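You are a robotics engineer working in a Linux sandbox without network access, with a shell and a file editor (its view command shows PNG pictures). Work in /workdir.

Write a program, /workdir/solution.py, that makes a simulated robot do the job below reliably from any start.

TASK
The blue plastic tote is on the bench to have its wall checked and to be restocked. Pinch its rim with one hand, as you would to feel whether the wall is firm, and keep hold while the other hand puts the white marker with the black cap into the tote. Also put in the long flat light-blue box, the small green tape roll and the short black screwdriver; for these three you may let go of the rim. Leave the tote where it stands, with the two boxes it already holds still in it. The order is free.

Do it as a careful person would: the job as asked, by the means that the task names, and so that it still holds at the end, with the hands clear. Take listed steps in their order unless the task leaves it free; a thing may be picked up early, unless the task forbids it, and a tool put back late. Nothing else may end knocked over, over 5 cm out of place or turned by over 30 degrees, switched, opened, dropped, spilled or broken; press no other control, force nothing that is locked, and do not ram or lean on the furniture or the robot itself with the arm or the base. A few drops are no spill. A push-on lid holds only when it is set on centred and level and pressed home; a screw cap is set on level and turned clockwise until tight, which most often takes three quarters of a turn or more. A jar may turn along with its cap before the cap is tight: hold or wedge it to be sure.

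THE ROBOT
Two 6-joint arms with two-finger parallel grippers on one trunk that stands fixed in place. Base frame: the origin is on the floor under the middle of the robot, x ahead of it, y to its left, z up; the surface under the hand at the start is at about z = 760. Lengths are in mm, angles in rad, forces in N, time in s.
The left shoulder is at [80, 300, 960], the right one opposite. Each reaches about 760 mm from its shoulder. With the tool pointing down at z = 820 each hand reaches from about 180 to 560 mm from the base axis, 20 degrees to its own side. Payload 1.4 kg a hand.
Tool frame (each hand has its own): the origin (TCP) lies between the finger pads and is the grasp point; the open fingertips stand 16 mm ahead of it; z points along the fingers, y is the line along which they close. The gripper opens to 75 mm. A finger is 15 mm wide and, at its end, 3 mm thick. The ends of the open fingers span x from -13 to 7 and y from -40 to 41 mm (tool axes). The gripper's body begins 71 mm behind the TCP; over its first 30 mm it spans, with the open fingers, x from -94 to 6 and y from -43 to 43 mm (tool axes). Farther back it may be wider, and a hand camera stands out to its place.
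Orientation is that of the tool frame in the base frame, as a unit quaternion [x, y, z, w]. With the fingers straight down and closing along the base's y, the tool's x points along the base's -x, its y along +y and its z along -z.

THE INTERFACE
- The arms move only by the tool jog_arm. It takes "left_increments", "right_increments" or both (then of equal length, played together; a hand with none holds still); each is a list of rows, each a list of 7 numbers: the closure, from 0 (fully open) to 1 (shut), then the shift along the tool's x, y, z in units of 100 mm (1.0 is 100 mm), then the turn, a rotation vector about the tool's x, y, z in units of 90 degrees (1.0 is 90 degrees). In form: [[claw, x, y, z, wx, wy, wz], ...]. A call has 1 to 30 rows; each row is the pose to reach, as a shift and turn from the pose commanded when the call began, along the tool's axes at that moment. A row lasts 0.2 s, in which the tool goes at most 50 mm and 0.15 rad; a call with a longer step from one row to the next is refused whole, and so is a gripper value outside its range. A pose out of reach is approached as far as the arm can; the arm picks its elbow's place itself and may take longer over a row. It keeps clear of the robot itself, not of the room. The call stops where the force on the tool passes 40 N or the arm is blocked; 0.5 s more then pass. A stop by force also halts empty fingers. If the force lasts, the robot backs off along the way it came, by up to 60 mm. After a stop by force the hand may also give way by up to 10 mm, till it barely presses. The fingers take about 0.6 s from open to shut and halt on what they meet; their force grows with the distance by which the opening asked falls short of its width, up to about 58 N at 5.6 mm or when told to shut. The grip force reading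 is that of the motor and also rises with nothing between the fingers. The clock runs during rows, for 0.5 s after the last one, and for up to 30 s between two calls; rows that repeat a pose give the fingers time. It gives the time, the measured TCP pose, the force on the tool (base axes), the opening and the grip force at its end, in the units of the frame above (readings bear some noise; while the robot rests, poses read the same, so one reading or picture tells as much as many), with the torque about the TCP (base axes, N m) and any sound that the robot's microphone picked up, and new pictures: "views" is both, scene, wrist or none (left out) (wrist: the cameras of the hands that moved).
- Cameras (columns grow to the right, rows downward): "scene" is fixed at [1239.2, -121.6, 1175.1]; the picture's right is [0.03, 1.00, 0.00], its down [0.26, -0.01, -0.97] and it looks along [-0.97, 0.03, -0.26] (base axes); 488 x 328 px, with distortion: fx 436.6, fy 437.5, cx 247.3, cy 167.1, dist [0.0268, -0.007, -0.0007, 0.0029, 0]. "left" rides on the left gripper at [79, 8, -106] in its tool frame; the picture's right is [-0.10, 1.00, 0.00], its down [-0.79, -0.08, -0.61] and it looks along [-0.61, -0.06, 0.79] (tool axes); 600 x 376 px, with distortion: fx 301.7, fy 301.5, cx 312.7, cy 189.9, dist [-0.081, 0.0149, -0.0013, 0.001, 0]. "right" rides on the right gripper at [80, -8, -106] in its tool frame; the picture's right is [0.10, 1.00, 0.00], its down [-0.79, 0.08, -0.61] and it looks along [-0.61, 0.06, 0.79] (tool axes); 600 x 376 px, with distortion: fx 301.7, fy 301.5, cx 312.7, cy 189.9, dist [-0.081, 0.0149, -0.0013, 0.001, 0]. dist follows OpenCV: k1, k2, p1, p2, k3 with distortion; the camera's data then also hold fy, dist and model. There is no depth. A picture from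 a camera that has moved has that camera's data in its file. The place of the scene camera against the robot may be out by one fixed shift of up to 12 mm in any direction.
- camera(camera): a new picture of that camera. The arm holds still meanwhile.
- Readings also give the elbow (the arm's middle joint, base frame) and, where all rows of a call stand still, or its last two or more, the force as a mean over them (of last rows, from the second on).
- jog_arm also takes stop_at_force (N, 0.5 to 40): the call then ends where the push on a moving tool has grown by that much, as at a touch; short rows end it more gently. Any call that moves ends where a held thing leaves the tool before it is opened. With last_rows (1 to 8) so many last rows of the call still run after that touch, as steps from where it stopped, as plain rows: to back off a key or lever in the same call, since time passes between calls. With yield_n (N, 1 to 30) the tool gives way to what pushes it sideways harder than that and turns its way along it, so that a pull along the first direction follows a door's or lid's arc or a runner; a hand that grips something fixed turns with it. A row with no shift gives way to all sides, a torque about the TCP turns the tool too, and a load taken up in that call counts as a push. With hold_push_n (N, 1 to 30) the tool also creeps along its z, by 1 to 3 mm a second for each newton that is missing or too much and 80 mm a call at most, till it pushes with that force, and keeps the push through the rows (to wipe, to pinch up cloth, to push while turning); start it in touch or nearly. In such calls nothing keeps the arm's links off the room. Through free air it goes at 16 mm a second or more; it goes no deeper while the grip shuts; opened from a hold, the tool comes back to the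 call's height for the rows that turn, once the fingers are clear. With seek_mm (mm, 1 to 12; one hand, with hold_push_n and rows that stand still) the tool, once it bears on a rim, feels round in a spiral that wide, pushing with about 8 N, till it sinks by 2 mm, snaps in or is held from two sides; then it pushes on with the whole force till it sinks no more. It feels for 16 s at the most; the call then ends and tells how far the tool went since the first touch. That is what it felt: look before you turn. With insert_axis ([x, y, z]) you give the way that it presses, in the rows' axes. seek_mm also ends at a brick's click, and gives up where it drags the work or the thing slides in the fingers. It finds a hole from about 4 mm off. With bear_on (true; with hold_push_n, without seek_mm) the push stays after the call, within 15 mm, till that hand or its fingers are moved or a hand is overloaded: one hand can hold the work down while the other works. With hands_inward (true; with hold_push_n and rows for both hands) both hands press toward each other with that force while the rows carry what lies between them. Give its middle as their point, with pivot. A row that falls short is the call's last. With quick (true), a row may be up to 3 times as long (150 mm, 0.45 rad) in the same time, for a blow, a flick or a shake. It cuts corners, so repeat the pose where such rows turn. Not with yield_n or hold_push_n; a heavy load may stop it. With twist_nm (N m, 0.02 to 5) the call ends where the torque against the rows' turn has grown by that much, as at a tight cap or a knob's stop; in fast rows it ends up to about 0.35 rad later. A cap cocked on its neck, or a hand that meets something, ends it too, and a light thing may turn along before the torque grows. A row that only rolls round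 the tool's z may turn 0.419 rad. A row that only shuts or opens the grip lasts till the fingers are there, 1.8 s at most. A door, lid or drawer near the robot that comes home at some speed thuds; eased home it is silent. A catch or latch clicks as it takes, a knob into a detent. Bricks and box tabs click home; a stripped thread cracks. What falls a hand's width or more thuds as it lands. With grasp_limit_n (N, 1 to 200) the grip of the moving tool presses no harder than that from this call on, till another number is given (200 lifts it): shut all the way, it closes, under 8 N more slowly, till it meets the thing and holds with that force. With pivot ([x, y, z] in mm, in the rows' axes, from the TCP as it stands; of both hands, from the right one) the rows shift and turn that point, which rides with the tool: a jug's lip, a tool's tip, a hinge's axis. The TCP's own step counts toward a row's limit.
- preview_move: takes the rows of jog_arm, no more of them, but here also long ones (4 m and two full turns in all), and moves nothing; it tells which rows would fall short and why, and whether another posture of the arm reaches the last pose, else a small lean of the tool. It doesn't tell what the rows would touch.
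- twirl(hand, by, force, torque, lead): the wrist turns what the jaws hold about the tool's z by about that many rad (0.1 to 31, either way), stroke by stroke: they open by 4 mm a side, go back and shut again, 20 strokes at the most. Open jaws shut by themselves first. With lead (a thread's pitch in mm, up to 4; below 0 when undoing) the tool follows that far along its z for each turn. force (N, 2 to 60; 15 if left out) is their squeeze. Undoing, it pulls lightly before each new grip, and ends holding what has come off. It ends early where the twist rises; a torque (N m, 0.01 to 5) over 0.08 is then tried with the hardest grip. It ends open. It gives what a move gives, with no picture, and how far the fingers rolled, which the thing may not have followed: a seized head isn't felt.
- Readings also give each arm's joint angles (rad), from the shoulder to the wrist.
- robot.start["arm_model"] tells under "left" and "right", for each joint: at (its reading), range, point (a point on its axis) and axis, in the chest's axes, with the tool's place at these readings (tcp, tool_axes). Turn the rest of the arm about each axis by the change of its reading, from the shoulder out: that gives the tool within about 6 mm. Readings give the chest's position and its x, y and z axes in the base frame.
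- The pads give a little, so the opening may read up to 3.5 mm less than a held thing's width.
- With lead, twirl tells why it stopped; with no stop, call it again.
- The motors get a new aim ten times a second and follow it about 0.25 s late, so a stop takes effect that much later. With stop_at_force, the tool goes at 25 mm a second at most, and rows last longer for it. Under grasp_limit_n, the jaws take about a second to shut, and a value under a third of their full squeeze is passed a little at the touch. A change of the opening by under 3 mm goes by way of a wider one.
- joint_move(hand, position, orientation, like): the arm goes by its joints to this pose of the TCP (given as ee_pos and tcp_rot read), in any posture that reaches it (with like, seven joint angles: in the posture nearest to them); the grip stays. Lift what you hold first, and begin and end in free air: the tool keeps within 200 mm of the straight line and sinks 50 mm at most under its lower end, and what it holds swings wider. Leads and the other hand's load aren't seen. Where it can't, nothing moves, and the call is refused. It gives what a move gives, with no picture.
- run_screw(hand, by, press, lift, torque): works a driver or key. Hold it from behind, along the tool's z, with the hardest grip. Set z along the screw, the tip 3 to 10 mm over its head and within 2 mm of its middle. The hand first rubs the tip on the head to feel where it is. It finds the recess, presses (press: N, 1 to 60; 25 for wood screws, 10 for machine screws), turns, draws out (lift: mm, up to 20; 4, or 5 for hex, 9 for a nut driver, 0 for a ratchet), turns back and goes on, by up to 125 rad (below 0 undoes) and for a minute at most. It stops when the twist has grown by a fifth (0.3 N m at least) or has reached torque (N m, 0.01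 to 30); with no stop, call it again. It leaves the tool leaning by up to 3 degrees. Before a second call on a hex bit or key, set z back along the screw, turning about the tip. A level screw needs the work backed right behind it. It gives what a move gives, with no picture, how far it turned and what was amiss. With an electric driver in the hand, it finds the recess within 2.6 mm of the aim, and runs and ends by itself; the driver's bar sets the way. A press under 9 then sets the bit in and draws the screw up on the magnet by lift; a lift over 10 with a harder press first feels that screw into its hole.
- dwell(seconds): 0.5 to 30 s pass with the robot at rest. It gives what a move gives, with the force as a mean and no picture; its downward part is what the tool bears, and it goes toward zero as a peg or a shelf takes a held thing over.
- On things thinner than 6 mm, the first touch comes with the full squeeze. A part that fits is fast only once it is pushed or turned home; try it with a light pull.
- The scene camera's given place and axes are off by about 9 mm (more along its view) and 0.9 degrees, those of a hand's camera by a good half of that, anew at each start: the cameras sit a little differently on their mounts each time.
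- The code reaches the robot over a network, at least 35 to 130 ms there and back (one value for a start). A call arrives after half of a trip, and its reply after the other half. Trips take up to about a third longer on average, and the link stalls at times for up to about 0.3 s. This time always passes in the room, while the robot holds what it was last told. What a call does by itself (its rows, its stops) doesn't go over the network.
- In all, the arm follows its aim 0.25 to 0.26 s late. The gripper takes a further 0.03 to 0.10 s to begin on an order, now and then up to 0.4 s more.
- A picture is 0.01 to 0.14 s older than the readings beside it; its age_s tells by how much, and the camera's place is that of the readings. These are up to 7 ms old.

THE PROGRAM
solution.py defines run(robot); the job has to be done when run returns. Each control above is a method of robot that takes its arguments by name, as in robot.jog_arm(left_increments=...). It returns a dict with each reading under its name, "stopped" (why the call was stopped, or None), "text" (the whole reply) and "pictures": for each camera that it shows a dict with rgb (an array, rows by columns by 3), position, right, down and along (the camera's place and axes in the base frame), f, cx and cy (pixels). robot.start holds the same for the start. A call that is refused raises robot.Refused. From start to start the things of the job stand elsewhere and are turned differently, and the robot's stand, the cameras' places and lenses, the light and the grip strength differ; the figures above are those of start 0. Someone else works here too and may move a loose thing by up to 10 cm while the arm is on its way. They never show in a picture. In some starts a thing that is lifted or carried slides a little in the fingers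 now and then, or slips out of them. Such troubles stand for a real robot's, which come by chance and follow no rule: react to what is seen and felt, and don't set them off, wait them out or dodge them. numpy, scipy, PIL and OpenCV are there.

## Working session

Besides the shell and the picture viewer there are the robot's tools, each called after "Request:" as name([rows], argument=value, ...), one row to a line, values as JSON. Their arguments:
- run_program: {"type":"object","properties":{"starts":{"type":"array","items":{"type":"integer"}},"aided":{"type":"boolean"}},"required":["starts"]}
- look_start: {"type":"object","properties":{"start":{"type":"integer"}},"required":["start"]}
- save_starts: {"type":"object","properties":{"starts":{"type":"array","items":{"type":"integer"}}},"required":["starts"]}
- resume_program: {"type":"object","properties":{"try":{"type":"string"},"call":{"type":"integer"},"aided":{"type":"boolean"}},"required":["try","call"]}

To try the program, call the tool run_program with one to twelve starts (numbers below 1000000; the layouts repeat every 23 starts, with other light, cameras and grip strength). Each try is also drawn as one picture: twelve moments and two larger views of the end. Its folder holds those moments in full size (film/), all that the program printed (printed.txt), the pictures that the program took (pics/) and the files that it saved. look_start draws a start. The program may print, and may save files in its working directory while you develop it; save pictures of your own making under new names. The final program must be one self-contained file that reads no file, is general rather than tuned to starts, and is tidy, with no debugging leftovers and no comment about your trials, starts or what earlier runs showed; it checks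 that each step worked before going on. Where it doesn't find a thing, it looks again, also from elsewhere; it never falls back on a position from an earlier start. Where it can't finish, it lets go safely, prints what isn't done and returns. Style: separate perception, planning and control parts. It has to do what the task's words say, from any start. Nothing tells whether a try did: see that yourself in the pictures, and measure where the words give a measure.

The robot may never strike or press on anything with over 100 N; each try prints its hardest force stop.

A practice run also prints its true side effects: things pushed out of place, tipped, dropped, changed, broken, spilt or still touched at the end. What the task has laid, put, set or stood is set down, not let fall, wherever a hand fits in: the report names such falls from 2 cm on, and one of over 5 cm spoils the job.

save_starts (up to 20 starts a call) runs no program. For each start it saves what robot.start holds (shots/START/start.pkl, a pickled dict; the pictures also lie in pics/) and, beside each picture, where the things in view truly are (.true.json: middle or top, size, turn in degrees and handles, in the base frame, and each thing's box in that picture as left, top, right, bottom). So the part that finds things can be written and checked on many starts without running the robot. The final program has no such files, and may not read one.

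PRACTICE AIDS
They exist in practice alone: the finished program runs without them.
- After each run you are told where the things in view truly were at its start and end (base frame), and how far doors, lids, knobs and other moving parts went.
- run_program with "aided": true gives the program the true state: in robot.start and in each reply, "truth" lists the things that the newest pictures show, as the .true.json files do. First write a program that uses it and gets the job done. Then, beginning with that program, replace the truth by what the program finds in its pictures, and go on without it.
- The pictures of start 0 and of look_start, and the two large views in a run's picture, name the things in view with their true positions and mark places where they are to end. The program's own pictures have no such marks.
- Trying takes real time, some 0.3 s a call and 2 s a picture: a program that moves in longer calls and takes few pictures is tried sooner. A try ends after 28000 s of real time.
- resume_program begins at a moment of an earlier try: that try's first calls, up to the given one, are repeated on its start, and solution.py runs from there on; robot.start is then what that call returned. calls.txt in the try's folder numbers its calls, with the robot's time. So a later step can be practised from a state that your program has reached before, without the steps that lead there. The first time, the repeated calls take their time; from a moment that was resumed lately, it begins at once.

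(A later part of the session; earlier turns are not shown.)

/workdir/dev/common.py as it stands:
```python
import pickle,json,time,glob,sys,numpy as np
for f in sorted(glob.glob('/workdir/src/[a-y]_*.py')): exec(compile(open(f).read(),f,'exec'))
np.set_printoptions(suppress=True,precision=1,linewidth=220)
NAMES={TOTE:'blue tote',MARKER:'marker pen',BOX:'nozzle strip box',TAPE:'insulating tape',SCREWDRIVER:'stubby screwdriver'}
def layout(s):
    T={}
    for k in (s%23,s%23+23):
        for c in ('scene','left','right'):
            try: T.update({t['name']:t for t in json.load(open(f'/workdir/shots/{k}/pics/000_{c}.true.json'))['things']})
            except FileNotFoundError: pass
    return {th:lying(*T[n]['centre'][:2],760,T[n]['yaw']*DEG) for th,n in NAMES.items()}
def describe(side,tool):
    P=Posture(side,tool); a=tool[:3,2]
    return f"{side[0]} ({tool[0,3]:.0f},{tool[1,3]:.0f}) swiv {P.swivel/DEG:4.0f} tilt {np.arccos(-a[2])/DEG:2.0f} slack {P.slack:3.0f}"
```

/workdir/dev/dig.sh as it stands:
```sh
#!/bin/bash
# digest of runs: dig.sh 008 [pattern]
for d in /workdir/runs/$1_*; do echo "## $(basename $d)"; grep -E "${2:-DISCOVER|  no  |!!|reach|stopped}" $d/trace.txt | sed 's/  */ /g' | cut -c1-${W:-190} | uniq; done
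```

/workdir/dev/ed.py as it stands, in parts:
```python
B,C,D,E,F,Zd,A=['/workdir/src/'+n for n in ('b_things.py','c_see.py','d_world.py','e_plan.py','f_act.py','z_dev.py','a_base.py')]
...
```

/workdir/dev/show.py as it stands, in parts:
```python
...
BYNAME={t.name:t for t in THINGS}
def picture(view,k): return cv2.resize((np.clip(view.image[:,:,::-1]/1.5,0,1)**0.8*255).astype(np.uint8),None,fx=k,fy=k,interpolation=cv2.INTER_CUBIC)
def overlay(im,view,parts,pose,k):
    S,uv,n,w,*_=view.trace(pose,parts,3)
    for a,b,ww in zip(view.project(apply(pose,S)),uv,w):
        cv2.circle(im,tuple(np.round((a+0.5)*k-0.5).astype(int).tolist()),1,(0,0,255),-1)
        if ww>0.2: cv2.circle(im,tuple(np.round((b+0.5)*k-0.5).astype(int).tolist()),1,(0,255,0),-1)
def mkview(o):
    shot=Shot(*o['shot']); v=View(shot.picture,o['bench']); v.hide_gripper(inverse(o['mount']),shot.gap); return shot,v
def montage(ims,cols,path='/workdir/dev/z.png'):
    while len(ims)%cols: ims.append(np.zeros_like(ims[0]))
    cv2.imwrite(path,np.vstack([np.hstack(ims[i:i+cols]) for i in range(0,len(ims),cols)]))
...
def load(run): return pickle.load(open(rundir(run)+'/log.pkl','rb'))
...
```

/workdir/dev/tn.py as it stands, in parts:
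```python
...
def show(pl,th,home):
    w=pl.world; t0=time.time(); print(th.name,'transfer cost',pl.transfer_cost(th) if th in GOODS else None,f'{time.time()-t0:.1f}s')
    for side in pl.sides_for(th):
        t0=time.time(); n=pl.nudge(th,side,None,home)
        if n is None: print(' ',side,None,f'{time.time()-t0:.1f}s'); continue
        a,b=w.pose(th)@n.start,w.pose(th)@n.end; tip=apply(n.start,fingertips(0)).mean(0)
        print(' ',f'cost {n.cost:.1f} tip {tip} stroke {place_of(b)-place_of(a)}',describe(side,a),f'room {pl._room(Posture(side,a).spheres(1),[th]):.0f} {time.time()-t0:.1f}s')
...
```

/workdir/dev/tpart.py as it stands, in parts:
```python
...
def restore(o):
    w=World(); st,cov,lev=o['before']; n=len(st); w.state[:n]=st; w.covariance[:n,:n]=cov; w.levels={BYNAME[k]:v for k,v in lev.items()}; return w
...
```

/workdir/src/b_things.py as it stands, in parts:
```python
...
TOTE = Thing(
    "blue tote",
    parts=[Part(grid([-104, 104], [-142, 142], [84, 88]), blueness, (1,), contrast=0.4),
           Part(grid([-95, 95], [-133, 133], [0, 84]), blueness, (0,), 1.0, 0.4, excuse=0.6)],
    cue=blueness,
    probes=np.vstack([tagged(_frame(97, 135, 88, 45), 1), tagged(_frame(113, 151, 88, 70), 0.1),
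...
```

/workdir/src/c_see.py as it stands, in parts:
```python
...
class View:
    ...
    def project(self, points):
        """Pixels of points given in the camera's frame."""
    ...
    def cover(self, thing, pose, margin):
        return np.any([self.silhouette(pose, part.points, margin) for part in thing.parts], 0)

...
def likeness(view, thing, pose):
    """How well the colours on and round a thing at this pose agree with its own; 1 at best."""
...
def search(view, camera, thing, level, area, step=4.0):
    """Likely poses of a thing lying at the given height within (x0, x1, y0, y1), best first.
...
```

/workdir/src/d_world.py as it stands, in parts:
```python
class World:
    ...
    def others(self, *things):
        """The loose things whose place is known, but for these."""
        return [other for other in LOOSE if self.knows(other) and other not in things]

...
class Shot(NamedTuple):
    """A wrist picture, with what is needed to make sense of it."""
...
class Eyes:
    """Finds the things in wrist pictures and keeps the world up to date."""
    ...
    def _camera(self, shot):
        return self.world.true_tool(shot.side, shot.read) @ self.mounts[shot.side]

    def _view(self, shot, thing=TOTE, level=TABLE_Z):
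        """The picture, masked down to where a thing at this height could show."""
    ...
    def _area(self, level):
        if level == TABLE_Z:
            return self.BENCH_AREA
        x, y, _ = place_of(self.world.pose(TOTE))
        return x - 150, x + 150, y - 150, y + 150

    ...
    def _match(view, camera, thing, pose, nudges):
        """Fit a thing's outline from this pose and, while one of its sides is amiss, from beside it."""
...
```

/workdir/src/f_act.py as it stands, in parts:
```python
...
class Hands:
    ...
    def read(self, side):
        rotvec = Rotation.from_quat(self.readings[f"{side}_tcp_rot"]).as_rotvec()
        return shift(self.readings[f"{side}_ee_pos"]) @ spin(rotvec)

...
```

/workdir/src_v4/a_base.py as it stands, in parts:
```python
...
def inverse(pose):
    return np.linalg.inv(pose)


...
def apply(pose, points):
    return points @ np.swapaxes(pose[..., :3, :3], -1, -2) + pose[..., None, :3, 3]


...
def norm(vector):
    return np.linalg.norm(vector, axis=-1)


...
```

```bash
cd /workdir; python dev/troubles.py 2>&1 | grep "^024" | cut -c1-170; sed -n '/== pick_up light-blue/,/== set_down light/p' runs/024_start303/trace.txt | sed 's/  */ /g' | cut -c1-190 | grep -v "^ #" | head -60
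```

```text
024_start301    #33-#34 marker pen [ 390. -279.  769. -176.] -> [ 435. -253.  769. -176.] d52 yaw 0
024_start301    #34-#35 marker pen [ 435. -253.  769. -176.] -> [ 468. -234.  769. -177.] d38 yaw -1
024_start302    #87-#88 insulating tape [466. 494. 770. -44.] -> [491. 451. 769. -49.] d50 yaw -5
024_start303    #165-#166 stubby screwdriver [ 397. -360.  776. -100.] -> [ 443. -389.  778. -109.] d54 yaw -9
024_start303    #166-#167 stubby screwdriver [ 443. -389.  778. -109.] -> [ 491. -416.  774.  -95.] d55 yaw 14
024_start304    #35-#36 marker pen [ 480. -250.  769.    0.] -> [ 442. -287.  769.   -4.] d53 yaw -4
024_start304 SLIP w60 #115 (+1 calls, 2.3s) from [550. 438. 777.] at [550. 437. 892.]
024_start304 SLIP w61 #142 (+1 calls, 2.6s) from [547. 445. 778.] at [546. 443. 890.]
024_start304    #141-#142 insulating tape [557. 445. 770. 157.] -> [635. 381. 770.  26.] d101 yaw -131
024_start306 SLIP w45 #74 (+1 calls, 2.4s) from [517. 320. 775.] at [516. 318. 888.]
024_start306 SLIP w62 #125 (+1 calls, 2.4s) from [512. 564. 775.] at [509. 562. 886.]
024_start306    #124-#125 insulating tape [518. 568. 770. -31.] -> [425. 632. 769. -78.] d113 yaw -47
024_start308    #32-#33 marker pen [ 434. -227.  769.   88.] -> [ 453. -248.  769.   84.] d28 yaw -4
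024_start308    #33-#34 marker pen [ 453. -248.  769.   84.] -> [ 491. -286.  769.   85.] d54 yaw 1
024_start309    #34-#35 marker pen [ 554. -239.  769.   81.] -> [ 525. -226.  769.   80.] d32 yaw -1
024_start309    #35-#36 marker pen [ 525. -226.  769.   80.] -> [ 473. -210.  768.   82.] d54 yaw 2
024_start309 SLIP w60 #133 (+1 calls, 2.3s) from [625. 319. 775.] at [617. 318. 885.]
024_start309    #132-#133 insulating tape [629. 318. 770.  75.] -> [614. 316. 769.  77.] d15 yaw 2
024_start309 SLIP w35 #185 (+1 calls, 2.3s) from [ 580. -364.  779.] at [ 576. -362.  892.]
024_start311    #32-#33 marker pen [ 505. -289.  769.   11.] -> [ 535. -282.  769.   11.] d31 yaw 0
024_start311    #33-#34 marker pen [ 535. -282.  769.   11.] -> [ 567. -275.  769.   11.] d33 yaw 0
== pick_up light-blue box left cost 2.7 spot [-48. 0.] -90 tilt 30 slack 33 goal [477.3 -25.2 845.4]
 SEE light-bl at [447. 259. 760.] 150 err [11. 3.] 1 s0.99 w1.00 v0.66 l0.39 obs40
 obs40 left hand err [-4. 8. -2.] [-2.5 -0.9 -0.8] change [ 3. -1. 0.] [-0.7 -0.1 -0.7] blue tape
 SEE light-bl at [447. 260. 760.] 150 err [11. 4.] 1 s0.99 w1.00 v0.54 l0.34 obs41
 obs41 left hand err [-6. 9. -3.] [-2.2 -0.9 -0.7] change [ 0. -0. -2.] [ 0.1 0.3 -0.1] blue
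 no light-bl at [447. 260. 760.] 150 err [11. 4.] 1 s0.83 w0.15 v0.56 l0.31 obs42
 obs42 left hand err [-7. 9. -2.] [-2. -0.9 -0.7] change [ 0. 0. -0.] [0.1 0.1 0. ] blue
!! the light-blue box isn't seen where it was
== put_back 
 DISCOVER light-blue box | q0.55 s0.97 w0.82 v1.00 l0.39 at [446. 260. 756.] 149 err [10. 4.] 0 | q0.22 s0.80 w0.50 v0.95 l0.15 at [657. 178. 754.] 89 err [221. -78.] -60
 SEE light-bl at [447. 261. 760.] 149 err [11. 5.] 0 s0.99 w1.00 v0.51 l0.26 obs43
 SEE light-bl at [446. 259. 760.] 149 err [10. 3.] 0 s0.97 w0.91 v1.00 l0.39 obs44
 SEE light-bl at [446. 251. 760.] 149 err [10. -5.] 0 s0.96 w0.90 v0.67 l0.39 obs45
 SEE light-bl at [453. 252. 760.] 149 err [17. -4.] 0 s0.80 w0.38 v1.00 l0.39 obs46
== plan 
== pick_up light-blue box left cost 2.9 spot [-48. 0.] -90 tilt 35 slack 46 goal [477.7 -26.9 845.1]
 SEE light-bl at [451. 258. 760.] 150 err [15. 2.] 1 s0.99 w1.00 v0.63 l0.39 obs47
 obs47 left hand err [-4. 7. -3.] [-2.5 -0.9 -0.5] change [ 3. -3. 1.] [-0.7 -0.1 -0.5] blue tape
 SEE light-bl at [451. 258. 760.] 150 err [15. 2.] 1 s0.99 w1.00 v0.51 l0.30 obs48
 obs48 left hand err [-8. 9. -3.] [-2.2 -0.9 -0.6] change [-0. 0. -2.] [-0.1 0.4 -0. ] blue
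 SEE light-bl at [390. 284. 760.] 149 err [-46. 28.] 0 s0.75 w0.22 v0.70 l0.33 obs49
 obs49 left hand err [-8. 10. -2.] [-2.1 -0.8 -0.6] change [0. 0. 0.] [ 0.1 0.1 -0. ] blue
!! the light-blue box lies 71 mm and 0 degrees from where it was thought to be
== put_back 
== plan 
== pick_up light-blue box left cost 2.8 spot [-48. 0.] -90 tilt 30 slack 30 goal [479.5 -26.9 845.4]
 no light-bl at [390. 284. 760.] 149 err [-46. 28.] 0 s0.63 w0.18 v0.80 l0.40 obs50
 obs50 left hand err [-2. 8. -4.] [-2.6 -0.5 -0.5] change [ 3. -1. 1.] [-0.3 -0.2 -0.2] blue tape
!! the light-blue box isn't seen where it was
== put_back 
 DISCOVER light-blue box | q0.60 s0.98 w0.96 v1.00 l0.39 at [444. 261. 759.] 150 err [8. 5.] 1 | q0.21 s0.74 w0.54 v0.82 l0.15 at [657. 206. 755.] 90 err [221. -50.] -59
 SEE light-bl at [447. 262. 760.] 149 err [11. 6.] 0 s0.90 w0.73 v0.51 l0.26 obs51
 SEE light-bl at [446. 259. 760.] 150 err [10. 3.] 1 s0.99 w1.00 v1.00 l0.39 obs52
 SEE light-bl at [445. 253. 760.] 149 err [ 9. -3.] 0 s0.93 w0.73 v0.67 l0.39 obs53
 n/a light-bl at [445. 253. 760.] 149 err [ 9. -3.] 0 s0.90 w0.25 v1.00 l0.39 obs54
== plan 
== pick_up light-blue box left cost 2.9 spot [-48. 0.] -90 tilt 35 slack 45 goal [478.8 -27.4 845.1]
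 SEE light-bl at [448. 259. 760.] 150 err [12. 3.] 1 s0.95 w0.82 v0.64 l0.39 obs55
 obs55 left hand err [-3. 7. -4.] [-2.5 -0.8 -0.6] change [ 4. -2. 0.] [-0.5 -0. -0.3] blue tape
 SEE light-bl at [449. 259. 760.] 150 err [13. 3.] 1 s0.99 w1.00 v0.50 l0.33 obs56
 obs56 left hand err [-7. 9. -4.] [-2.2 -0.8 -0.6] change [-0. -0. -2.] [-0. 0.4 0. ] blue
 SEE light-bl at [449. 259. 760.] 149 err [13. 3.] 0 s0.77 w0.49 v0.57 l0.45 obs57
 obs57 left hand err [-7. 8. -4.] [-2.3 -0.6 -0.6] change [-0. -1. -1.] [-0.1 0.2 0.1] blue
 in hand light-blue box [ 2. 0.1 -1.3] [-0.7 0.2 -0.1]
== set_down light-blue box left cost 2.9 spot [-48. 0.] -90 tilt 35 slack 45 goal [478.9 -27.1 845.1]
```

```bash
cd /workdir; cat dev/show.py; python dev/show.py 024.303:42 024.309:56 024.303:50 024.303:80
```

```text
exec(open('/workdir/dev/common.py').read())
BYNAME={t.name:t for t in THINGS}
def picture(view,k): return cv2.resize((np.clip(view.image[:,:,::-1]/1.5,0,1)**0.8*255).astype(np.uint8),None,fx=k,fy=k,interpolation=cv2.INTER_CUBIC)
def overlay(im,view,parts,pose,k):
    S,uv,n,w,*_=view.trace(pose,parts,3)
    for a,b,ww in zip(view.project(apply(pose,S)),uv,w):
        cv2.circle(im,tuple(np.round((a+0.5)*k-0.5).astype(int).tolist()),1,(0,0,255),-1)
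        if ww>0.2: cv2.circle(im,tuple(np.round((b+0.5)*k-0.5).astype(int).tolist()),1,(0,255,0),-1)
def mkview(o):
    shot=Shot(*o['shot']); v=View(shot.picture,o['bench']); v.hide_gripper(inverse(o['mount']),shot.gap); return shot,v
def montage(ims,cols,path='/workdir/dev/z.png'):
    while len(ims)%cols: ims.append(np.zeros_like(ims[0]))
    cv2.imwrite(path,np.vstack([np.hstack(ims[i:i+cols]) for i in range(0,len(ims),cols)]))
def rundir(run):
    a=str(run).split('.'); return glob.glob(f'/workdir/runs/{int(a[0]):03d}_'+('*' if len(a)<2 else 'start'+a[1]))[0]
def load(run): return pickle.load(open(rundir(run)+'/log.pkl','rb'))
if __name__=='__main__' and sys.argv[0].endswith('show.py'):
    ims=[]; n=len(sys.argv)-1; k=1.3 if n<=4 else 1 if n<=9 else 0.75; cache={}
    for a in sys.argv[1:]:
        run,i=a.split(':'); log=cache.get(run) or cache.setdefault(run,load(run))
        if i[0]=='h':
            o=log['inhand'][int(i[1:])]; shot,v=mkview(o); im=picture(v,k)
            overlay(im,v,BYNAME[o['thing']].parts,inverse(o['mount'])@(o['guess'] if o['result'] is None else o['result']),k)
        else:
            o=log['obs'][int(i)]; shot,v=mkview(o); im=picture(v,k); cam=o['tool']@o['mount']
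            for nme,P in o['poses'].items():
                if nme in o['seen'] or nme in o['wanted']: overlay(im,v,BYNAME[nme].parts,o['fits'][nme][0] if 'fits' in o and nme in o['fits'] else inverse(cam)@P,k)
        m=cv2.resize(v.usable,None,fx=k,fy=k,interpolation=cv2.INTER_NEAREST).astype(np.uint8)
        cv2.drawContours(im,cv2.findContours(m,cv2.RETR_LIST,cv2.CHAIN_APPROX_SIMPLE)[0],-1,(0,160,160),1)
        cv2.putText(im,a,(5,20),0,0.6,(0,255,255),2); ims.append(im)
    montage(ims,2 if n<=4 else 3 if n<=9 else 4)
```

View /workdir/dev/z.png

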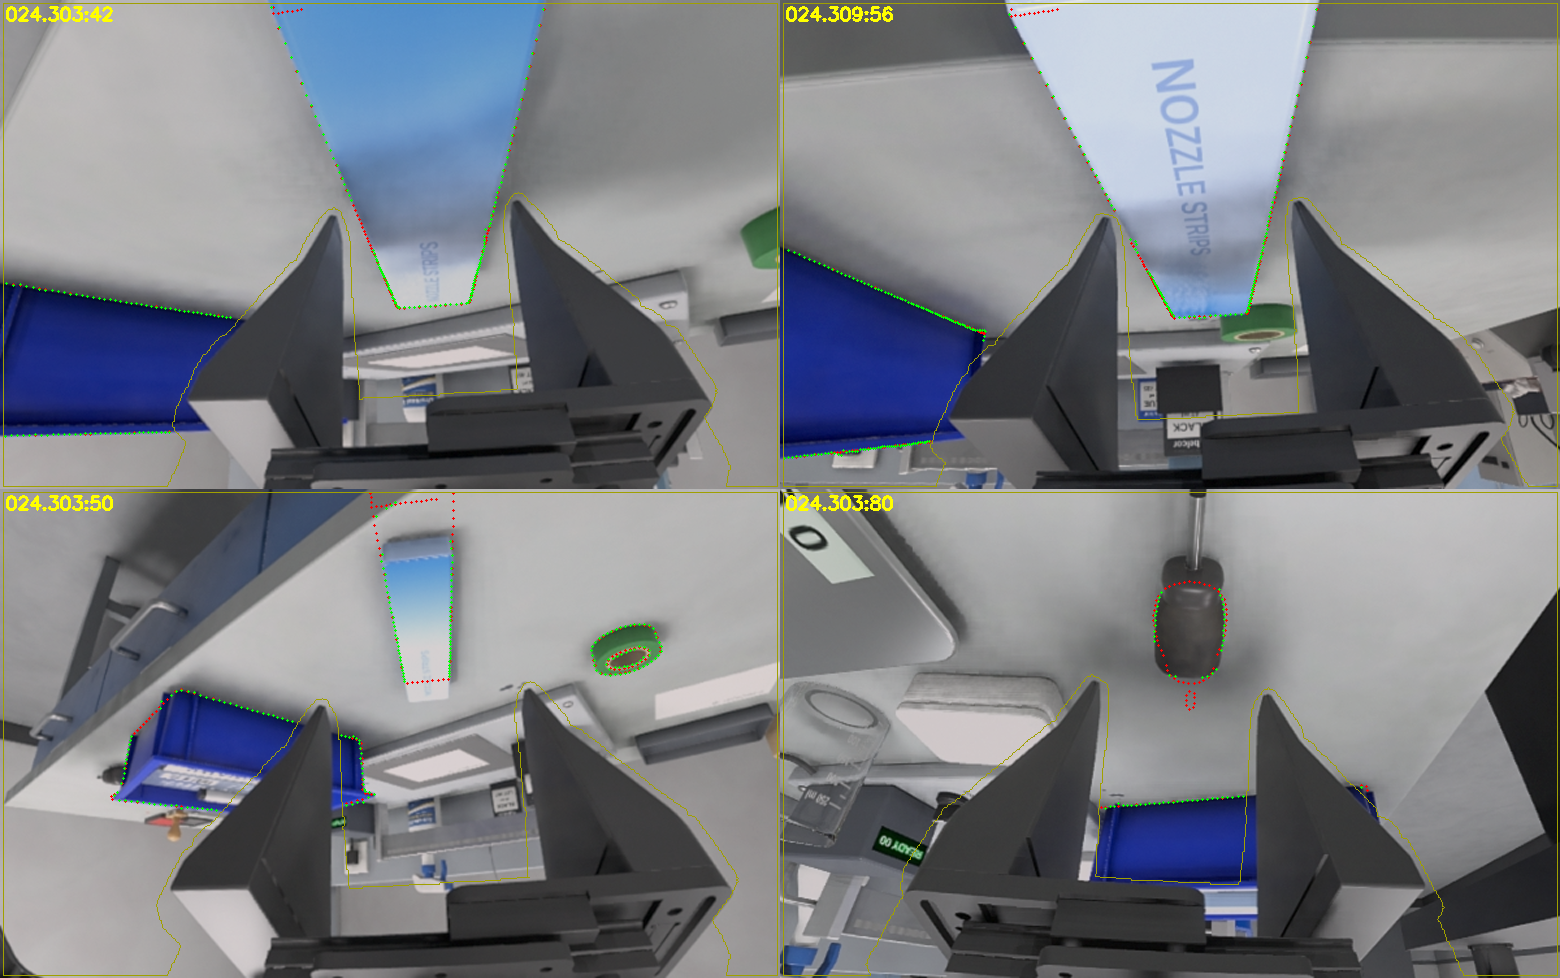

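```bash
cd /workdir; sed -n '/== pick_up screwdriver/,$p' runs/024_start303/trace.txt | sed 's/  */ /g' | cut -c1-200 | grep -v "^ #" | head -40; W=210 dev/dig.sh 024 DISCOVER | grep -v "^##" | awk '{print $2,$3,$4,$5,$6}' | head -0; cat dev/tpart.py; cat dev/common.py
```

```text
== pick_up screwdriver right cost 2.0 spot [ 9.8 44. ] 90 tilt 17 slack 34 goal [509.3 -84. 847.4]
 SEE screwdri at [ 403. -366. 760.] -101 err [ 6. -6.] -1 s0.94 w0.94 v1.00 l0.62 obs73
 obs73 right hand err [-4. 9. -3.] [-1.7 -0.4 0.3] change [1. 0. 1.] [-0.1 0.2 -0.1]
 no screwdri at [ 403. -366. 760.] -101 err [-88. 50.] -6 s0.00 w0.08 v1.00 l0.10 obs74
 obs74 right hand err [-5. 11. -3.] [-1.6 -0.7 0.3] change [-0. -0. -0.] [ 0. -0. 0.]
!! the screwdriver isn't seen where it was
== put_back 
 DISCOVER screwdriver | q0.53 s0.80 w0.67 v0.80 l0.67 at [ 502. -383. 762.] 72 err [11. 33.] -13 | q0.16 s0.35 w0.40 v0.86 l0.52 at [ 629. -213. 756.] -83 err [138. 203.] 12
 SEE screwdri at [ 508. -383. 760.] 73 err [17. 33.] -12 s0.62 w0.40 v1.00 l0.16 obs75
 SEE screwdri at [ 507. -383. 760.] 73 err [16. 33.] -12 s0.83 w0.67 v0.79 l0.65 obs76
 n/a screwdri at [ 507. -383. 760.] 73 err [16. 33.] -12 s0.40 w0.42 v0.75 l0.16 obs77
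== plan 
== pick_up screwdriver right cost 1.5 spot [12. 44.] 90 tilt 20 slack 44 goal [509.3 -83.2 845.4]
 SEE screwdri at [ 504. -380. 760.] 75 err [13. 36.] -10 s0.56 w0.53 v1.00 l0.23 obs79
 obs79 right hand err [ 7. -9. -6.] [ 1.5 0.9 -0.6] change [ 2. -2. 1.] [-0. -0.3 0.1] blue
 no screwdri at [ 504. -381. 760.] 75 err [13. 35.] -10 s0.44 w0.25 v1.00 l0.37 obs80
 obs80 right hand err [ 7. -11. -5.] [ 1.7 1. -0.7] change [ 1. -0. 1.] [ 0.1 0.2 -0. ] blue
!! the screwdriver isn't seen where it was
== put_back 
 DISCOVER screwdriver | q0.40 s0.60 w0.55 v1.00 l0.82 at [ 490. -426. 762.] -97 err [ -1. -10.] -2 | q0.18 s0.45 w0.33 v0.81 l0.47 at [ 628. -209. 756.] -83 err [137. 207.] 12
 DISCOVER screwdriver | q0.47 s0.71 w0.64 v1.00 l0.69 at [ 488. -417. 762.] -100 err [-3. -1.] -5 | q0.13 s0.39 w0.25 v0.87 l0.43 at [ 631. -208. 757.] -81 err [140. 208.] 14
 DISCOVER screwdriver | q0.17 s0.36 w0.50 v0.62 l0.70 at [656. 668. 760.] -170 err [ 165. 1084.] -75 | q0.11 s0.29 w0.33 v0.70 l0.58 at [636. 50. 759.] -61 err [145. 466.] 34
 DISCOVER screwdriver | q0.43 s0.68 w0.50 v0.82 l0.78 at [ 536. -430. 756.] -11 err [ 45. -14.] 84 | q0.38 s0.71 w0.62 v0.65 l0.69 at [ 494. -370. 760.] 112 err [ 3. 46.] 27
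 SEE screwdri at [ 499. -425. 760.] -104 err [ 8. -9.] -9 s0.75 w0.62 v1.00 l0.68 obs81
 SEE screwdri at [ 498. -425. 760.] -104 err [ 7. -9.] -9 s0.76 w0.73 v1.00 l0.67 obs82
 SEE screwdri at [ 497. -424. 760.] -104 err [ 6. -8.] -9 s0.97 w1.00 v0.46 l0.64 obs83
 SEE screwdri at [ 496. -425. 760.] -104 err [ 5. -9.] -9 s0.78 w0.75 v1.00 l0.64 obs85
 SEE screwdri at [ 497. -425. 760.] -104 err [ 6. -9.] -9 s0.91 w0.79 v1.00 l0.69 obs86
 n/a screwdri at [ 497. -425. 760.] -104 err [ 6. -9.] -9 s0.93 w1.00 v0.17 l1.00 obs87
 SEE screwdri at [ 496. -425. 760.] -104 err [ 5. -9.] -9 s0.90 w0.89 v1.00 l0.69 obs88
 SEE screwdri at [ 496. -425. 760.] -104 err [ 5. -9.] -9 s0.88 w0.80 v1.00 l0.39 obs96
== plan 
== pick_up screwdriver right cost 1.6 spot [12. 44.] 90 tilt 20 slack 45 goal [509. -83.4 845.4]
 SEE screwdri at [ 495. -425. 760.] -104 err [ 4. -9.] -9 s0.94 w0.94 v1.00 l0.46 obs97
 obs97 right hand err [-5. 10. -2.] [-1.5 -0.4 0.5] change [1. 1. 1.] [-0.1 0.3 0.1]
 SEE screwdri at [ 495. -425. 760.] -103 err [ 4. -9.] -8 s0.94 w0.91 v1.00 l0.58 obs98
 obs98 right hand err [-5. 10. 0.] [-1.3 -0.6 0.6] change [2. 0. 2.] [0. 0.1 0.2]
 SEE screwdri at [ 495. -425. 760.] -103 err [ 4. -9.] -8 s0.91 w0.78 v1.00 l0.39 obs99
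 obs99 right hand err [-5. 10. 1.] [-1.3 -0.6 0.7] change [ 0. -0. 0.] [0. 0.1 0.1]
 in hand screwdriver [0.7 0.1 1.2] [-0. -0.4 0.2]
exec(open('/workdir/dev/show.py').read())
def restore(o):
    w=World(); st,cov,lev=o['before']; n=len(st); w.state[:n]=st; w.covariance[:n,:n]=cov; w.levels={BYNAME[k]:v for k,v in lev.items()}; return w
if __name__=='__main__':
  rows=[]
  for d in sorted(glob.glob('/workdir/runs/01[4589]*')):
    log=pickle.load(open(d+'/log.pkl','rb'))
    for i,o in enumerate(log['obs']):
        if not o['bystanders'] or o['wanted']==['blue tote'] or 'blue tote' not in o['fits']: continue
        f=Fit(*o['fits']['blue tote'])
        if f.in_view<0.05: continue
        w=restore(o); shot=Shot(*o['shot'])
        s=w._weigh(TOTE,shot,o['mount'],f)[2] if f.support>0 else -1
        rows.append((f.in_view,f.support,f.weakest,s,d[-12:],i))
  for lo,hi in ((.05,.11),(.11,.2),(.2,.31),(.31,1)):
    R=[r for r in rows if lo<=r[0]<hi]; ok=[r for r in R if r[1]>=.7 and r[2]>=.6]
    print(lo,hi,len(R),len(ok),np.percentile([r[3] for r in ok],[50,90,99,100]),[r[3:] for r in ok if r[3]>25])
  print([r for r in rows if '019' in r[4]][:12])
import pickle,json,time,glob,sys,numpy as np
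for f in sorted(glob.glob('/workdir/src/[a-y]_*.py')): exec(compile(open(f).read(),f,'exec'))
np.set_printoptions(suppress=True,precision=1,linewidth=220)
NAMES={TOTE:'blue tote',MARKER:'marker pen',BOX:'nozzle strip box',TAPE:'insulating tape',SCREWDRIVER:'stubby screwdriver'}
def layout(s):
    T={}
    for k in (s%23,s%23+23):
        for c in ('scene','left','right'):
            try: T.update({t['name']:t for t in json.load(open(f'/workdir/shots/{k}/pics/000_{c}.true.json'))['things']})
            except FileNotFoundError: pass
    return {th:lying(*T[n]['centre'][:2],760,T[n]['yaw']*DEG) for th,n in NAMES.items()}
def describe(side,tool):
    P=Posture(side,tool); a=tool[:3,2]
    return f"{side[0]} ({tool[0,3]:.0f},{tool[1,3]:.0f}) swiv {P.swivel/DEG:4.0f} tilt {np.arccos(-a[2])/DEG:2.0f} slack {P.slack:3.0f}"
```

```bash
cd /workdir; cat > dev/crop.py <<'E'
exec(open('/workdir/dev/show.py').read())
ims=[]; cache={}
for a in sys.argv[1:]:
    run,i=a.split(':'); log=cache.get(run) or cache.setdefault(run,load(run))
    o=log['obs'][int(i)]; shot,v=mkview(o); nme=o['wanted'][0]; th=BYNAME[nme]
    P=o['fits'][nme][0]; px=v.project(apply(P,th.points)); c=px.mean(0); half=max(np.ptp(px,axis=0).max()*0.9,25)
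    k=380/(2*half); im=picture(v,k); overlay(im,v,th.parts,P,k)
    out=cv2.getRectSubPix(im,(380,380),tuple((c*k).tolist())); cv2.putText(out,a,(5,20),0,0.6,(0,255,255),2); ims.append(out)
montage(ims,4)
E
python dev/crop.py 024.303:75 024.303:76 024.303:77 024.303:79 024.303:81 024.303:82 024.303:85 024.303:97
```

```text
(no output)
```

View /workdir/dev/z.png

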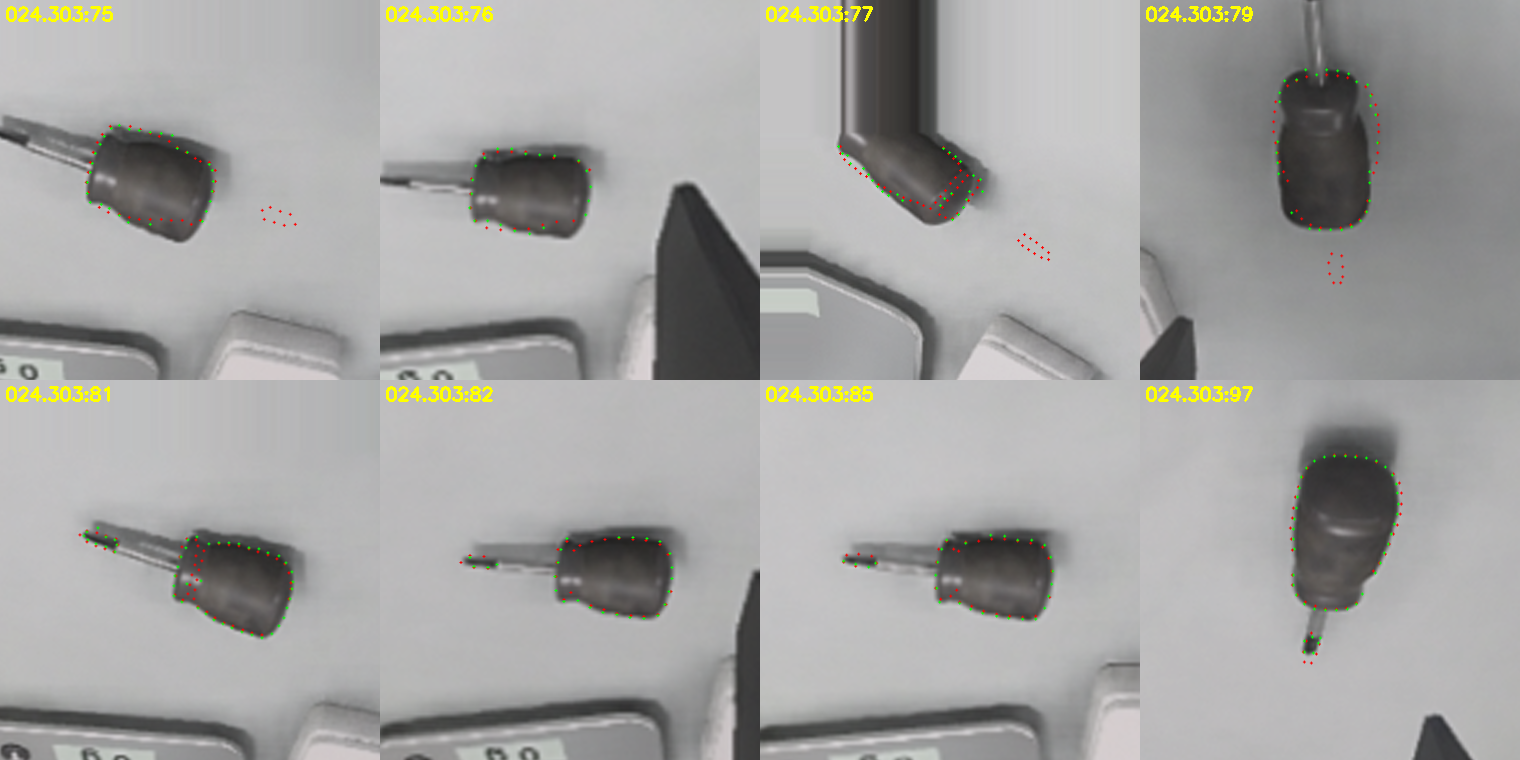

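```bash
cd /workdir; cp -r src src_v5; cat dev/ed.py; cat > dev/cands.py <<'E'
# dump all candidates of all logged searches
exec(open('/workdir/dev/tpart.py').read().split("if __name__=='__main__':\n  rows")[0])
from multiprocessing import Pool
TN={'blue tote':'blue tote','marker':'marker pen','light-blue box':'nozzle strip box','light-blue box on its edge':'nozzle strip box','tape roll':'insulating tape','screwdriver':'stubby screwdriver'}
def work(d):
    out=[]
    try: log=pickle.load(open(d+'/log.pkl','rb'))
    except Exception: return out
    for n,o in enumerate(log['disc']):
        thing=BYNAME[o['thing']]
        if ONLY and thing.name not in ONLY: continue
        if 'levels' not in o or TN[thing.name] not in o['truth']: continue
        w=restore(o); e=Eyes(w); e.mounts=o['mounts']; e.bench_colours=o['bench']; shots=[Shot(*x) for x in o['shots']]
        t=o['truth'][TN[thing.name]]; C=[]
        for (k,shot),level in product(enumerate(shots),o['levels']):
            view,camera=e._view(shot,thing,level),e._camera(shot)
            for other in w.others(thing): view.usable[view.cover(other,inverse(camera)@w.pose(other),0)]=0
            for pose in search(view,camera,thing,level,e._area(level)):
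                fit=e._match(view,camera,thing,pose,e.NUDGES[:7 if thing is TOTE else 1]); P=camera@fit.pose
                C.append(dict(k=k,level=level,P=P,s=fit.support,w=fit.weakest,v=fit.in_view,l=likeness(view,thing,fit.pose)))
        out.append(dict(run=d.split('/')[-1],n=n,thing=thing.name,truth=(np.array(t['centre']),t.get('yaw') or 0),C=C,shots=len(shots)))
    return out
ONLY=[a for a in sys.argv[3:]]
if __name__=='__main__':
    ds=[d for d in sorted(glob.glob('/workdir/runs/0*')) if int(d.split('/')[-1][:3])>=int(sys.argv[2])]
    with Pool(2) as p: R=sum(p.map(work,ds,1),[])
    pickle.dump(R,open(sys.argv[1],'wb')); print(len(R))
E
ls runs/*/log.pkl | cut -c6-8 | uniq -c | tr '\n' ' '; export OMP_NUM_THREADS=1 OPENBLAS_NUM_THREADS=1; time python dev/cands.py dev/c0.pkl 12
```

```text
B,C,D,E,F,Zd,A=['/workdir/src/'+n for n in ('b_things.py','c_see.py','d_world.py','e_plan.py','f_act.py','z_dev.py','a_base.py')]
def sub(f,a,b):
    s=open(f).read(); assert s.count(a)==1,(f,a,s.count(a)); open(f,'w').write(s.replace(a,b))
def between(f,a,b,new):
    s=open(f).read(); i=s.index(a); j=s.index(b,i); open(f,'w').write(s[:i]+new+s[j:])
      1 003       1 004       1 005       6 006       4 008       6 009       9 010      10 013      12 014      10 015       2 018       1 019       1 020       1 021       1 022       1 023      12 024 331
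real	3m39.210s
user	7m1.034s
sys	0m6.564s
```

```bash
cd /workdir; cat > dev/cscore.py <<'E'
import pickle,sys,numpy as np
from numpy.linalg import norm
R=pickle.load(open(sys.argv[1],'rb'))
ramp=lambda v,a,b:np.clip((v-a)/(b-a),0,1)
yaw=lambda P:np.degrees(np.arctan2(P[1,0],P[0,0]))
def dyaw(a,b,th):
    per={'tape roll':1e-3,'blue tote':180,'light-blue box':180,'light-blue box on its edge':180}.get(th,360)
    return abs((a-b+per/2)%per-per/2)
def q0(c): return c['s']*np.sqrt(c['w'])*ramp(c['v'],0,.8)*np.sqrt(c['l'])
def q1(c): return c['s']*np.sqrt(c['w'])*ramp(c['v'],0,1)*np.sqrt(c['l'])
def single(q):
    return lambda C,th:[q(c) for c in C]
def backed(q,f):
    def g(C,th):
        out=[]
        for c in C:
            o=[q(d) for d in C if d['k']!=c['k'] and d['level']==c['level'] and norm(d['P'][:2,3]-c['P'][:2,3])<25 and dyaw(yaw(d['P']),yaw(c['P']),th)<20]
            out.append(f(q(c),min(max(o,default=0),q(c))))
        return out
    return g
S={'q0':single(q0),'q1':single(q1),'b0.3':backed(q0,lambda a,b:0.7*a+0.3*b),'b1.3':backed(q1,lambda a,b:0.7*a+0.3*b),'b.5':backed(q0,lambda a,b:0.5*a+0.5*b)}
if __name__=='__main__':
  for th in sorted({r['thing'] for r in R}):
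    print(th)
    for name,sc in S.items():
        T,F,bad=[],[],[]
        for r in R:
            if r['thing']!=th or not r['C']: continue
            q=np.array(sc(r['C'],th)); c,y=r['truth']
            ok=np.array([norm(d['P'][:2,3]-c[:2])<32 and dyaw(yaw(d['P']),y,th)<25 for d in r['C']])
            t,f=q[ok].max(initial=0),q[~ok].max(initial=0); T.append(t); F.append(f)
            if f>0.3 and f>t: bad.append(f"{r['run'][:3]}.{r['run'][9:]}:{r['n']}({t:.2f}/{f:.2f})")
        T,F=np.array(T),np.array(F)
        print(f"  {name:5} n{len(T)} true",np.percentile(T[T>0],[0,5,20,50]).round(2),'false',np.percentile(F,[50,80,95,100]).round(2),*bad[:6])
E
python dev/cscore.py dev/c0.pkl
```

```text
blue tote
  q0    n50 true [0.54 0.6  0.63 0.75] false [0.53 0.61 0.67 0.77] 014.127:0(0.62/0.70) 015.145:0(0.58/0.66) 024.306:0(0.64/0.67) 024.310:0(0.54/0.62)
  q1    n50 true [0.43 0.48 0.5  0.63] false [0.42 0.48 0.53 0.62] 014.127:0(0.50/0.59) 015.145:0(0.47/0.53) 024.306:0(0.51/0.53) 024.310:0(0.43/0.49)
  b0.3  n50 true [0.54 0.59 0.6  0.69] false [0.5  0.57 0.63 0.68] 015.145:0(0.54/0.55) 024.310:0(0.54/0.59)
  b1.3  n50 true [0.43 0.47 0.48 0.58] false [0.4  0.46 0.51 0.55] 015.145:0(0.43/0.44) 024.310:0(0.43/0.48)
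  b.5   n50 true [0.5  0.57 0.59 0.66] false [0.49 0.56 0.63 0.64] 015.145:0(0.50/0.52) 024.310:0(0.54/0.58)
light-blue box
  q0    n70 true [0.29 0.41 0.63 0.83] false [0.3  0.42 0.55 0.62]
  q1    n70 true [0.24 0.4  0.63 0.82] false [0.26 0.35 0.47 0.55]
  b0.3  n70 true [0.27 0.39 0.6  0.82] false [0.28 0.39 0.43 0.53]
  b1.3  n70 true [0.23 0.35 0.59 0.8 ] false [0.25 0.32 0.41 0.51]
  b.5   n70 true [0.26 0.37 0.59 0.81] false [0.26 0.35 0.41 0.51]
light-blue box on its edge
  q0    n5 true [0.22 0.23 0.24 0.47] false [0.24 0.36 0.53 0.59]
  q1    n5 true [0.18 0.19 0.23 0.41] false [0.24 0.29 0.42 0.47]
  b0.3  n5 true [0.22 0.22 0.24 0.33] false [0.22 0.29 0.42 0.47]
  b1.3  n5 true [0.17 0.19 0.23 0.29] false [0.19 0.25 0.34 0.38]
  b.5   n5 true [0.21 0.22 0.23 0.24] false [0.2  0.25 0.36 0.39]
marker
  q0    n73 true [0.04 0.17 0.71 0.81] false [0.26 0.31 0.57 0.87] 013.111:3(0.08/0.71) 014.134:3(0.04/0.60) 015.157:3(0.05/0.87) 015.180:3(0.05/0.60) 023.222:3(0.00/0.39) 023.222:6(0.00/0.41)
  q1    n73 true [0.03 0.17 0.59 0.79] false [0.23 0.28 0.48 0.82] 013.111:3(0.06/0.57) 014.134:3(0.03/0.49) 015.157:3(0.04/0.82) 015.180:3(0.04/0.48) 023.222:3(0.00/0.34) 023.222:6(0.00/0.33)
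  b0.3  n73 true [0.03 0.12 0.7  0.79] false [0.21 0.29 0.48 0.61] 013.111:3(0.06/0.50) 014.134:3(0.03/0.50) 015.157:3(0.03/0.61) 015.180:3(0.03/0.42) 023.222:3(0.00/0.32) 023.222:6(0.00/0.39)
  b1.3  n73 true [0.02 0.12 0.58 0.78] false [0.19 0.25 0.41 0.57] 013.111:3(0.04/0.40) 014.134:3(0.02/0.41) 015.157:3(0.03/0.57) 015.180:3(0.03/0.41) 023.222:3(0.00/0.32) 023.222:6(0.00/0.33)
  b.5   n73 true [0.02 0.09 0.69 0.78] false [0.18 0.28 0.42 0.48] 013.111:3(0.04/0.41) 014.134:3(0.02/0.43) 015.157:3(0.02/0.44) 015.180:3(0.02/0.39) 023.222:6(0.00/0.37)
screwdriver
  q0    n77 true [0.2  0.37 0.49 0.69] false [0.32 0.42 0.52 0.77] 013.119:6(0.20/0.42) 014.129:7(0.75/0.77) 014.132:4(0.32/0.51) 015.155:4(0.00/0.51) 015.180:5(0.00/0.33) 015.180:6(0.00/0.77)
  q1    n77 true [0.16 0.33 0.49 0.69] false [0.26 0.38 0.51 0.77] 013.119:6(0.16/0.34) 014.132:4(0.25/0.51) 015.155:4(0.00/0.51) 015.180:6(0.00/0.77) 024.303:13(0.35/0.35)
  b0.3  n77 true [0.14 0.26 0.47 0.65] false [0.24 0.34 0.5  0.76] 014.129:7(0.75/0.76) 014.132:4(0.22/0.51) 015.155:4(0.00/0.50) 015.180:6(0.00/0.54) 024.303:9(0.37/0.37) 024.306:4(0.31/0.38)
  b1.3  n77 true [0.11 0.23 0.47 0.62] false [0.21 0.32 0.44 0.66] 014.132:4(0.18/0.51) 015.155:4(0.00/0.50) 015.180:6(0.00/0.54) 024.306:4(0.31/0.38)
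  b.5   n77 true [0.1  0.18 0.46 0.6 ] false [0.2  0.28 0.49 0.76] 014.129:7(0.75/0.76) 014.132:4(0.16/0.50) 015.155:4(0.00/0.49) 015.180:6(0.00/0.39) 024.306:4(0.22/0.36)
tape roll
  q0    n56 true [0.68 0.73 0.8  0.9 ] false [0.   0.   0.31 0.83] 014.129:1(0.76/0.83)
  q1    n56 true [0.64 0.73 0.79 0.89] false [0.   0.   0.25 0.83] 014.129:1(0.76/0.83)
  b0.3  n56 true [0.67 0.72 0.76 0.88] false [0.   0.   0.21 0.81] 014.129:1(0.76/0.81)
  b1.3  n56 true [0.58 0.72 0.76 0.86] false [0.   0.   0.17 0.81] 014.129:1(0.76/0.81)
  b.5   n56 true [0.64 0.71 0.76 0.86] false [0.   0.   0.15 0.8 ] 014.129:1(0.76/0.80)
```

```bash
cd /workdir; cat > dev/cshow.py <<'E'
exec(open('/workdir/dev/cscore.py').read().split("if __name__")[0])
for a in sys.argv[2:]:
    run,n=a.split(':'); x,y=run.split('.')
    r=next(r for r in R if r['run']==f'{x}_start{y}' and r['n']==int(n)); c,yw=r['truth']
    print(a,r['thing'],c,yw,r['shots'])
    for d in sorted(r['C'],key=lambda d:-q0(d))[:5]: print(f"   k{d['k']} q{q0(d):.2f} s{d['s']:.2f} w{d['w']:.2f} v{d['v']:.2f} l{d['l']:.2f} d",(d['P'][:3,3]-[*c[:2],d['level']]).round(),round((yaw(d['P'])-yw+180)%360-180))
E
python dev/cshow.py dev/c0.pkl 013.119:6 014.132:4 015.155:4 015.180:6 024.306:4 024.303:9 013.111:3 015.157:3
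```

```text
013.119:6 screwdriver [ 397. -360.  776.] -100.0 4
   k3 q0.42 s0.89 w0.86 v0.62 l0.43 d [16. 50.  2.] 172
   k3 q0.25 s0.64 w0.50 v0.54 l0.69 d [33. -6.  2.] 61
   k2 q0.20 s0.43 w0.38 v0.81 l0.58 d [232. 449.  -3.] 177
   k3 q0.20 s0.62 w0.67 v0.80 l0.16 d [ 1. 11.  5.] 7
   k0 q0.15 s0.43 w0.31 v0.77 l0.42 d [220. 458.  -3.] -177
014.132:4 screwdriver [ 595. -414.  776.] 148.0 8
   k5 q0.51 s0.78 w0.62 v1.00 l0.69 d [-29. -17.   4.] -3
   k6 q0.49 s0.73 w0.67 v1.00 l0.69 d [-26. -30.   5.] -2
   k0 q0.49 s0.75 w0.67 v1.00 l0.63 d [  1. -43.   4.] 140
   k6 q0.37 s0.68 w0.50 v1.00 l0.57 d [ 14. -54.   3.] -177
   k7 q0.32 s0.55 w0.50 v0.81 l0.69 d [  8. -57.   3.] 163
015.155:4 screwdriver [ 595. -414.  776.] 148.0 8
   k6 q0.51 s0.73 w0.67 v1.00 l0.74 d [-23. -33.   4.] -2
   k5 q0.48 s0.72 w0.62 v1.00 l0.69 d [-26. -20.   2.] -4
   k0 q0.45 s0.64 w0.71 v1.00 l0.67 d [ -4. -36.   4.] 143
   k7 q0.43 s0.72 w0.50 v1.00 l0.69 d [-21. -29.   3.] -3
   k6 q0.36 s0.68 w0.50 v1.00 l0.55 d [ 15. -55.   3.] -175
015.180:6 screwdriver [ 472. -495.  776.] -84.0 4
   k3 q0.77 s0.94 w1.00 v1.00 l0.67 d [-36.  12.   5.] 0
   k3 q0.28 s0.68 w0.67 v0.78 l0.27 d [ 197. -191.   11.] 105
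   k1 q0.19 s0.43 w0.27 v0.83 l0.72 d [ 148. 1102.   -0.] 67
   k1 q0.13 s0.33 w0.25 v1.00 l0.60 d [9.400e+01 1.105e+03 1.000e+00] -84
   k3 q0.12 s0.50 w0.40 v1.00 l0.16 d [-44.  44.  -4.] -156
024.306:4 screwdriver [ 578. -417.  776.] -166.0 8
   k7 q0.44 s0.81 w0.50 v1.00 l0.59 d [ -8. -12.   2.] -3
   k6 q0.41 s0.71 w0.50 v1.00 l0.65 d [33. -3.  3.] 177
   k7 q0.32 s0.54 w0.50 v1.00 l0.71 d [33. -0.  3.] 179
   k1 q0.18 s0.48 w0.40 v1.00 l0.37 d [-291.  272.   -1.] 77
   k6 q0.18 s0.37 w0.40 v0.78 l0.60 d [  72. -207.    2.] -114
024.303:9 screwdriver [ 491. -416.  774.] -95.0 4
   k1 q0.53 s0.80 w0.67 v0.80 l0.67 d [11. 33.  2.] 167
   k1 q0.46 s0.64 w0.67 v1.00 l0.78 d [ -2. -10.   3.] -3
   k0 q0.19 s0.46 w0.25 v0.74 l0.78 d [-13.   4.   0.] -54
   k3 q0.16 s0.35 w0.40 v0.86 l0.52 d [138. 203.  -4.] 12
   k0 q0.15 s0.39 w0.33 v0.84 l0.45 d [142. 202.  -3.] 14
013.111:3 marker [ 469. -383.  769.] -3.0 8
   k5 q0.71 s0.90 w0.83 v0.72 l0.92 d [26. 26.  1.] -2
   k4 q0.47 s0.94 w1.00 v0.42 l0.89 d [40.  5.  2.] 1
   k6 q0.37 s0.57 w0.50 v1.00 l0.85 d [ 82. -27.  -2.] -2
   k7 q0.35 s0.70 w0.45 v0.71 l0.70 d [11. -5.  1.] 179
   k7 q0.34 s0.69 w0.33 v1.00 l0.75 d [54. -8. -1.] -1
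015.157:3 marker [ 469. -383.  769.] -3.0 8
   k7 q0.87 s0.97 w0.97 v0.94 l0.84 d [37. -7. 12.] -1
   k5 q0.60 s0.86 w0.71 v0.71 l0.87 d [28. 26.  0.] -2
   k6 q0.39 s0.59 w0.50 v1.00 l0.85 d [ 79. -27.  -1.] -2
   k7 q0.35 s0.71 w0.45 v0.70 l0.70 d [12. -5. -0.] 179
   k7 q0.33 s0.56 w0.40 v1.00 l0.84 d [67. -8. -2.] -1
```

```bash
cd /workdir; python dev/troubles.py 2>&1 | grep -A1 SLIP | grep -v "^--" | cut -c1-150; grep -c "left the tool" runs/01[67]*/calls.txt | grep -v ":0"; for f in $(grep -l "slipped" runs/01[67]*/printed.txt); do d=$(dirname $f); echo $d; grep -n -B2 "left the tool\|stopped" $d/calls.txt | cut -c1-160 | head -12; done
```

```text
/006_start18 SLIP w61 #117 (+1 calls, 2.3s) from [417. 456. 774.] at [417. 456. 874.]
/006_start20    #58-#59 blue tote [417. -33. 804. -89.] -> [411. -17. 804. -82.] d17 yaw 7
010_start108 SLIP w46 #77 (+3 calls, 4.9s) from [444. 200. 780.] at [471.  18. 901.]
010_start110    #105-#106 stubby screwdriver [ 440. -280.  776.   69.] -> [ 378. -285.  778.   75.] d62 yaw 6
013_start111 SLIP w46 #70 (+1 calls, 2.2s) from [371. 256. 777.] at [369. 256. 897.]
013_start111    #69-#70 nozzle strip box [ 371.  249.  770. -101.] -> [358. 251. 770. -95.] d13 yaw 6
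014_start128 SLIP w35 #126 (+1 calls, 2.3s) from [ 353. -373.  779.] at [ 352. -371.  902.]
014_start128    #125-#126 stubby screwdriver [ 378. -385.  777.  -36.] -> [ 415. -402.  777.  -33.] d41 yaw 3
014_start129 SLIP w60 #110 (+1 calls, 2.1s) from [470. 484. 776.] at [470. 482. 886.]
014_start129    #109-#110 insulating tape [471. 497. 770. -67.] -> [489. 501. 769. -75.] d18 yaw -8
014_start129 SLIP w35 #165 (+1 calls, 1.9s) from [ 544. -356.  779.] at [ 548. -357.  907.]
014_start131    #88-#89 insulating tape [527. 502. 769. 155.] -> [557. 504. 769. 154.] d30 yaw -1
015_start152 SLIP w35 #138 (+1 calls, 2.5s) from [ 428. -320.  778.] at [ 425. -321.  901.]
015_start152    #137-#138 stubby screwdriver [ 428. -347.  776.  -87.] -> [ 424. -196.  770.   63.] d151 yaw 150
024_start304 SLIP w60 #115 (+1 calls, 2.3s) from [550. 438. 777.] at [550. 437. 892.]
024_start304 SLIP w61 #142 (+1 calls, 2.6s) from [547. 445. 778.] at [546. 443. 890.]
024_start304    #141-#142 insulating tape [557. 445. 770. 157.] -> [635. 381. 770.  26.] d101 yaw -131
024_start306 SLIP w45 #74 (+1 calls, 2.4s) from [517. 320. 775.] at [516. 318. 888.]
024_start306 SLIP w62 #125 (+1 calls, 2.4s) from [512. 564. 775.] at [509. 562. 886.]
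024_start306    #124-#125 insulating tape [518. 568. 770. -31.] -> [425. 632. 769. -78.] d113 yaw -47
024_start309 SLIP w60 #133 (+1 calls, 2.3s) from [625. 319. 775.] at [617. 318. 885.]
024_start309    #132-#133 insulating tape [629. 318. 770.  75.] -> [614. 316. 769.  77.] d15 yaw 2
024_start309 SLIP w35 #185 (+1 calls, 2.3s) from [ 580. -364.  779.] at [ 576. -362.  892.]
024_start311    #32-#33 marker pen [ 505. -289.  769.   11.] -> [ 535. -282.  769.   11.] d31 yaw 0
runs/016_start200
runs/016_start201
runs/016_start204
runs/017_start216
runs/017_start222
```

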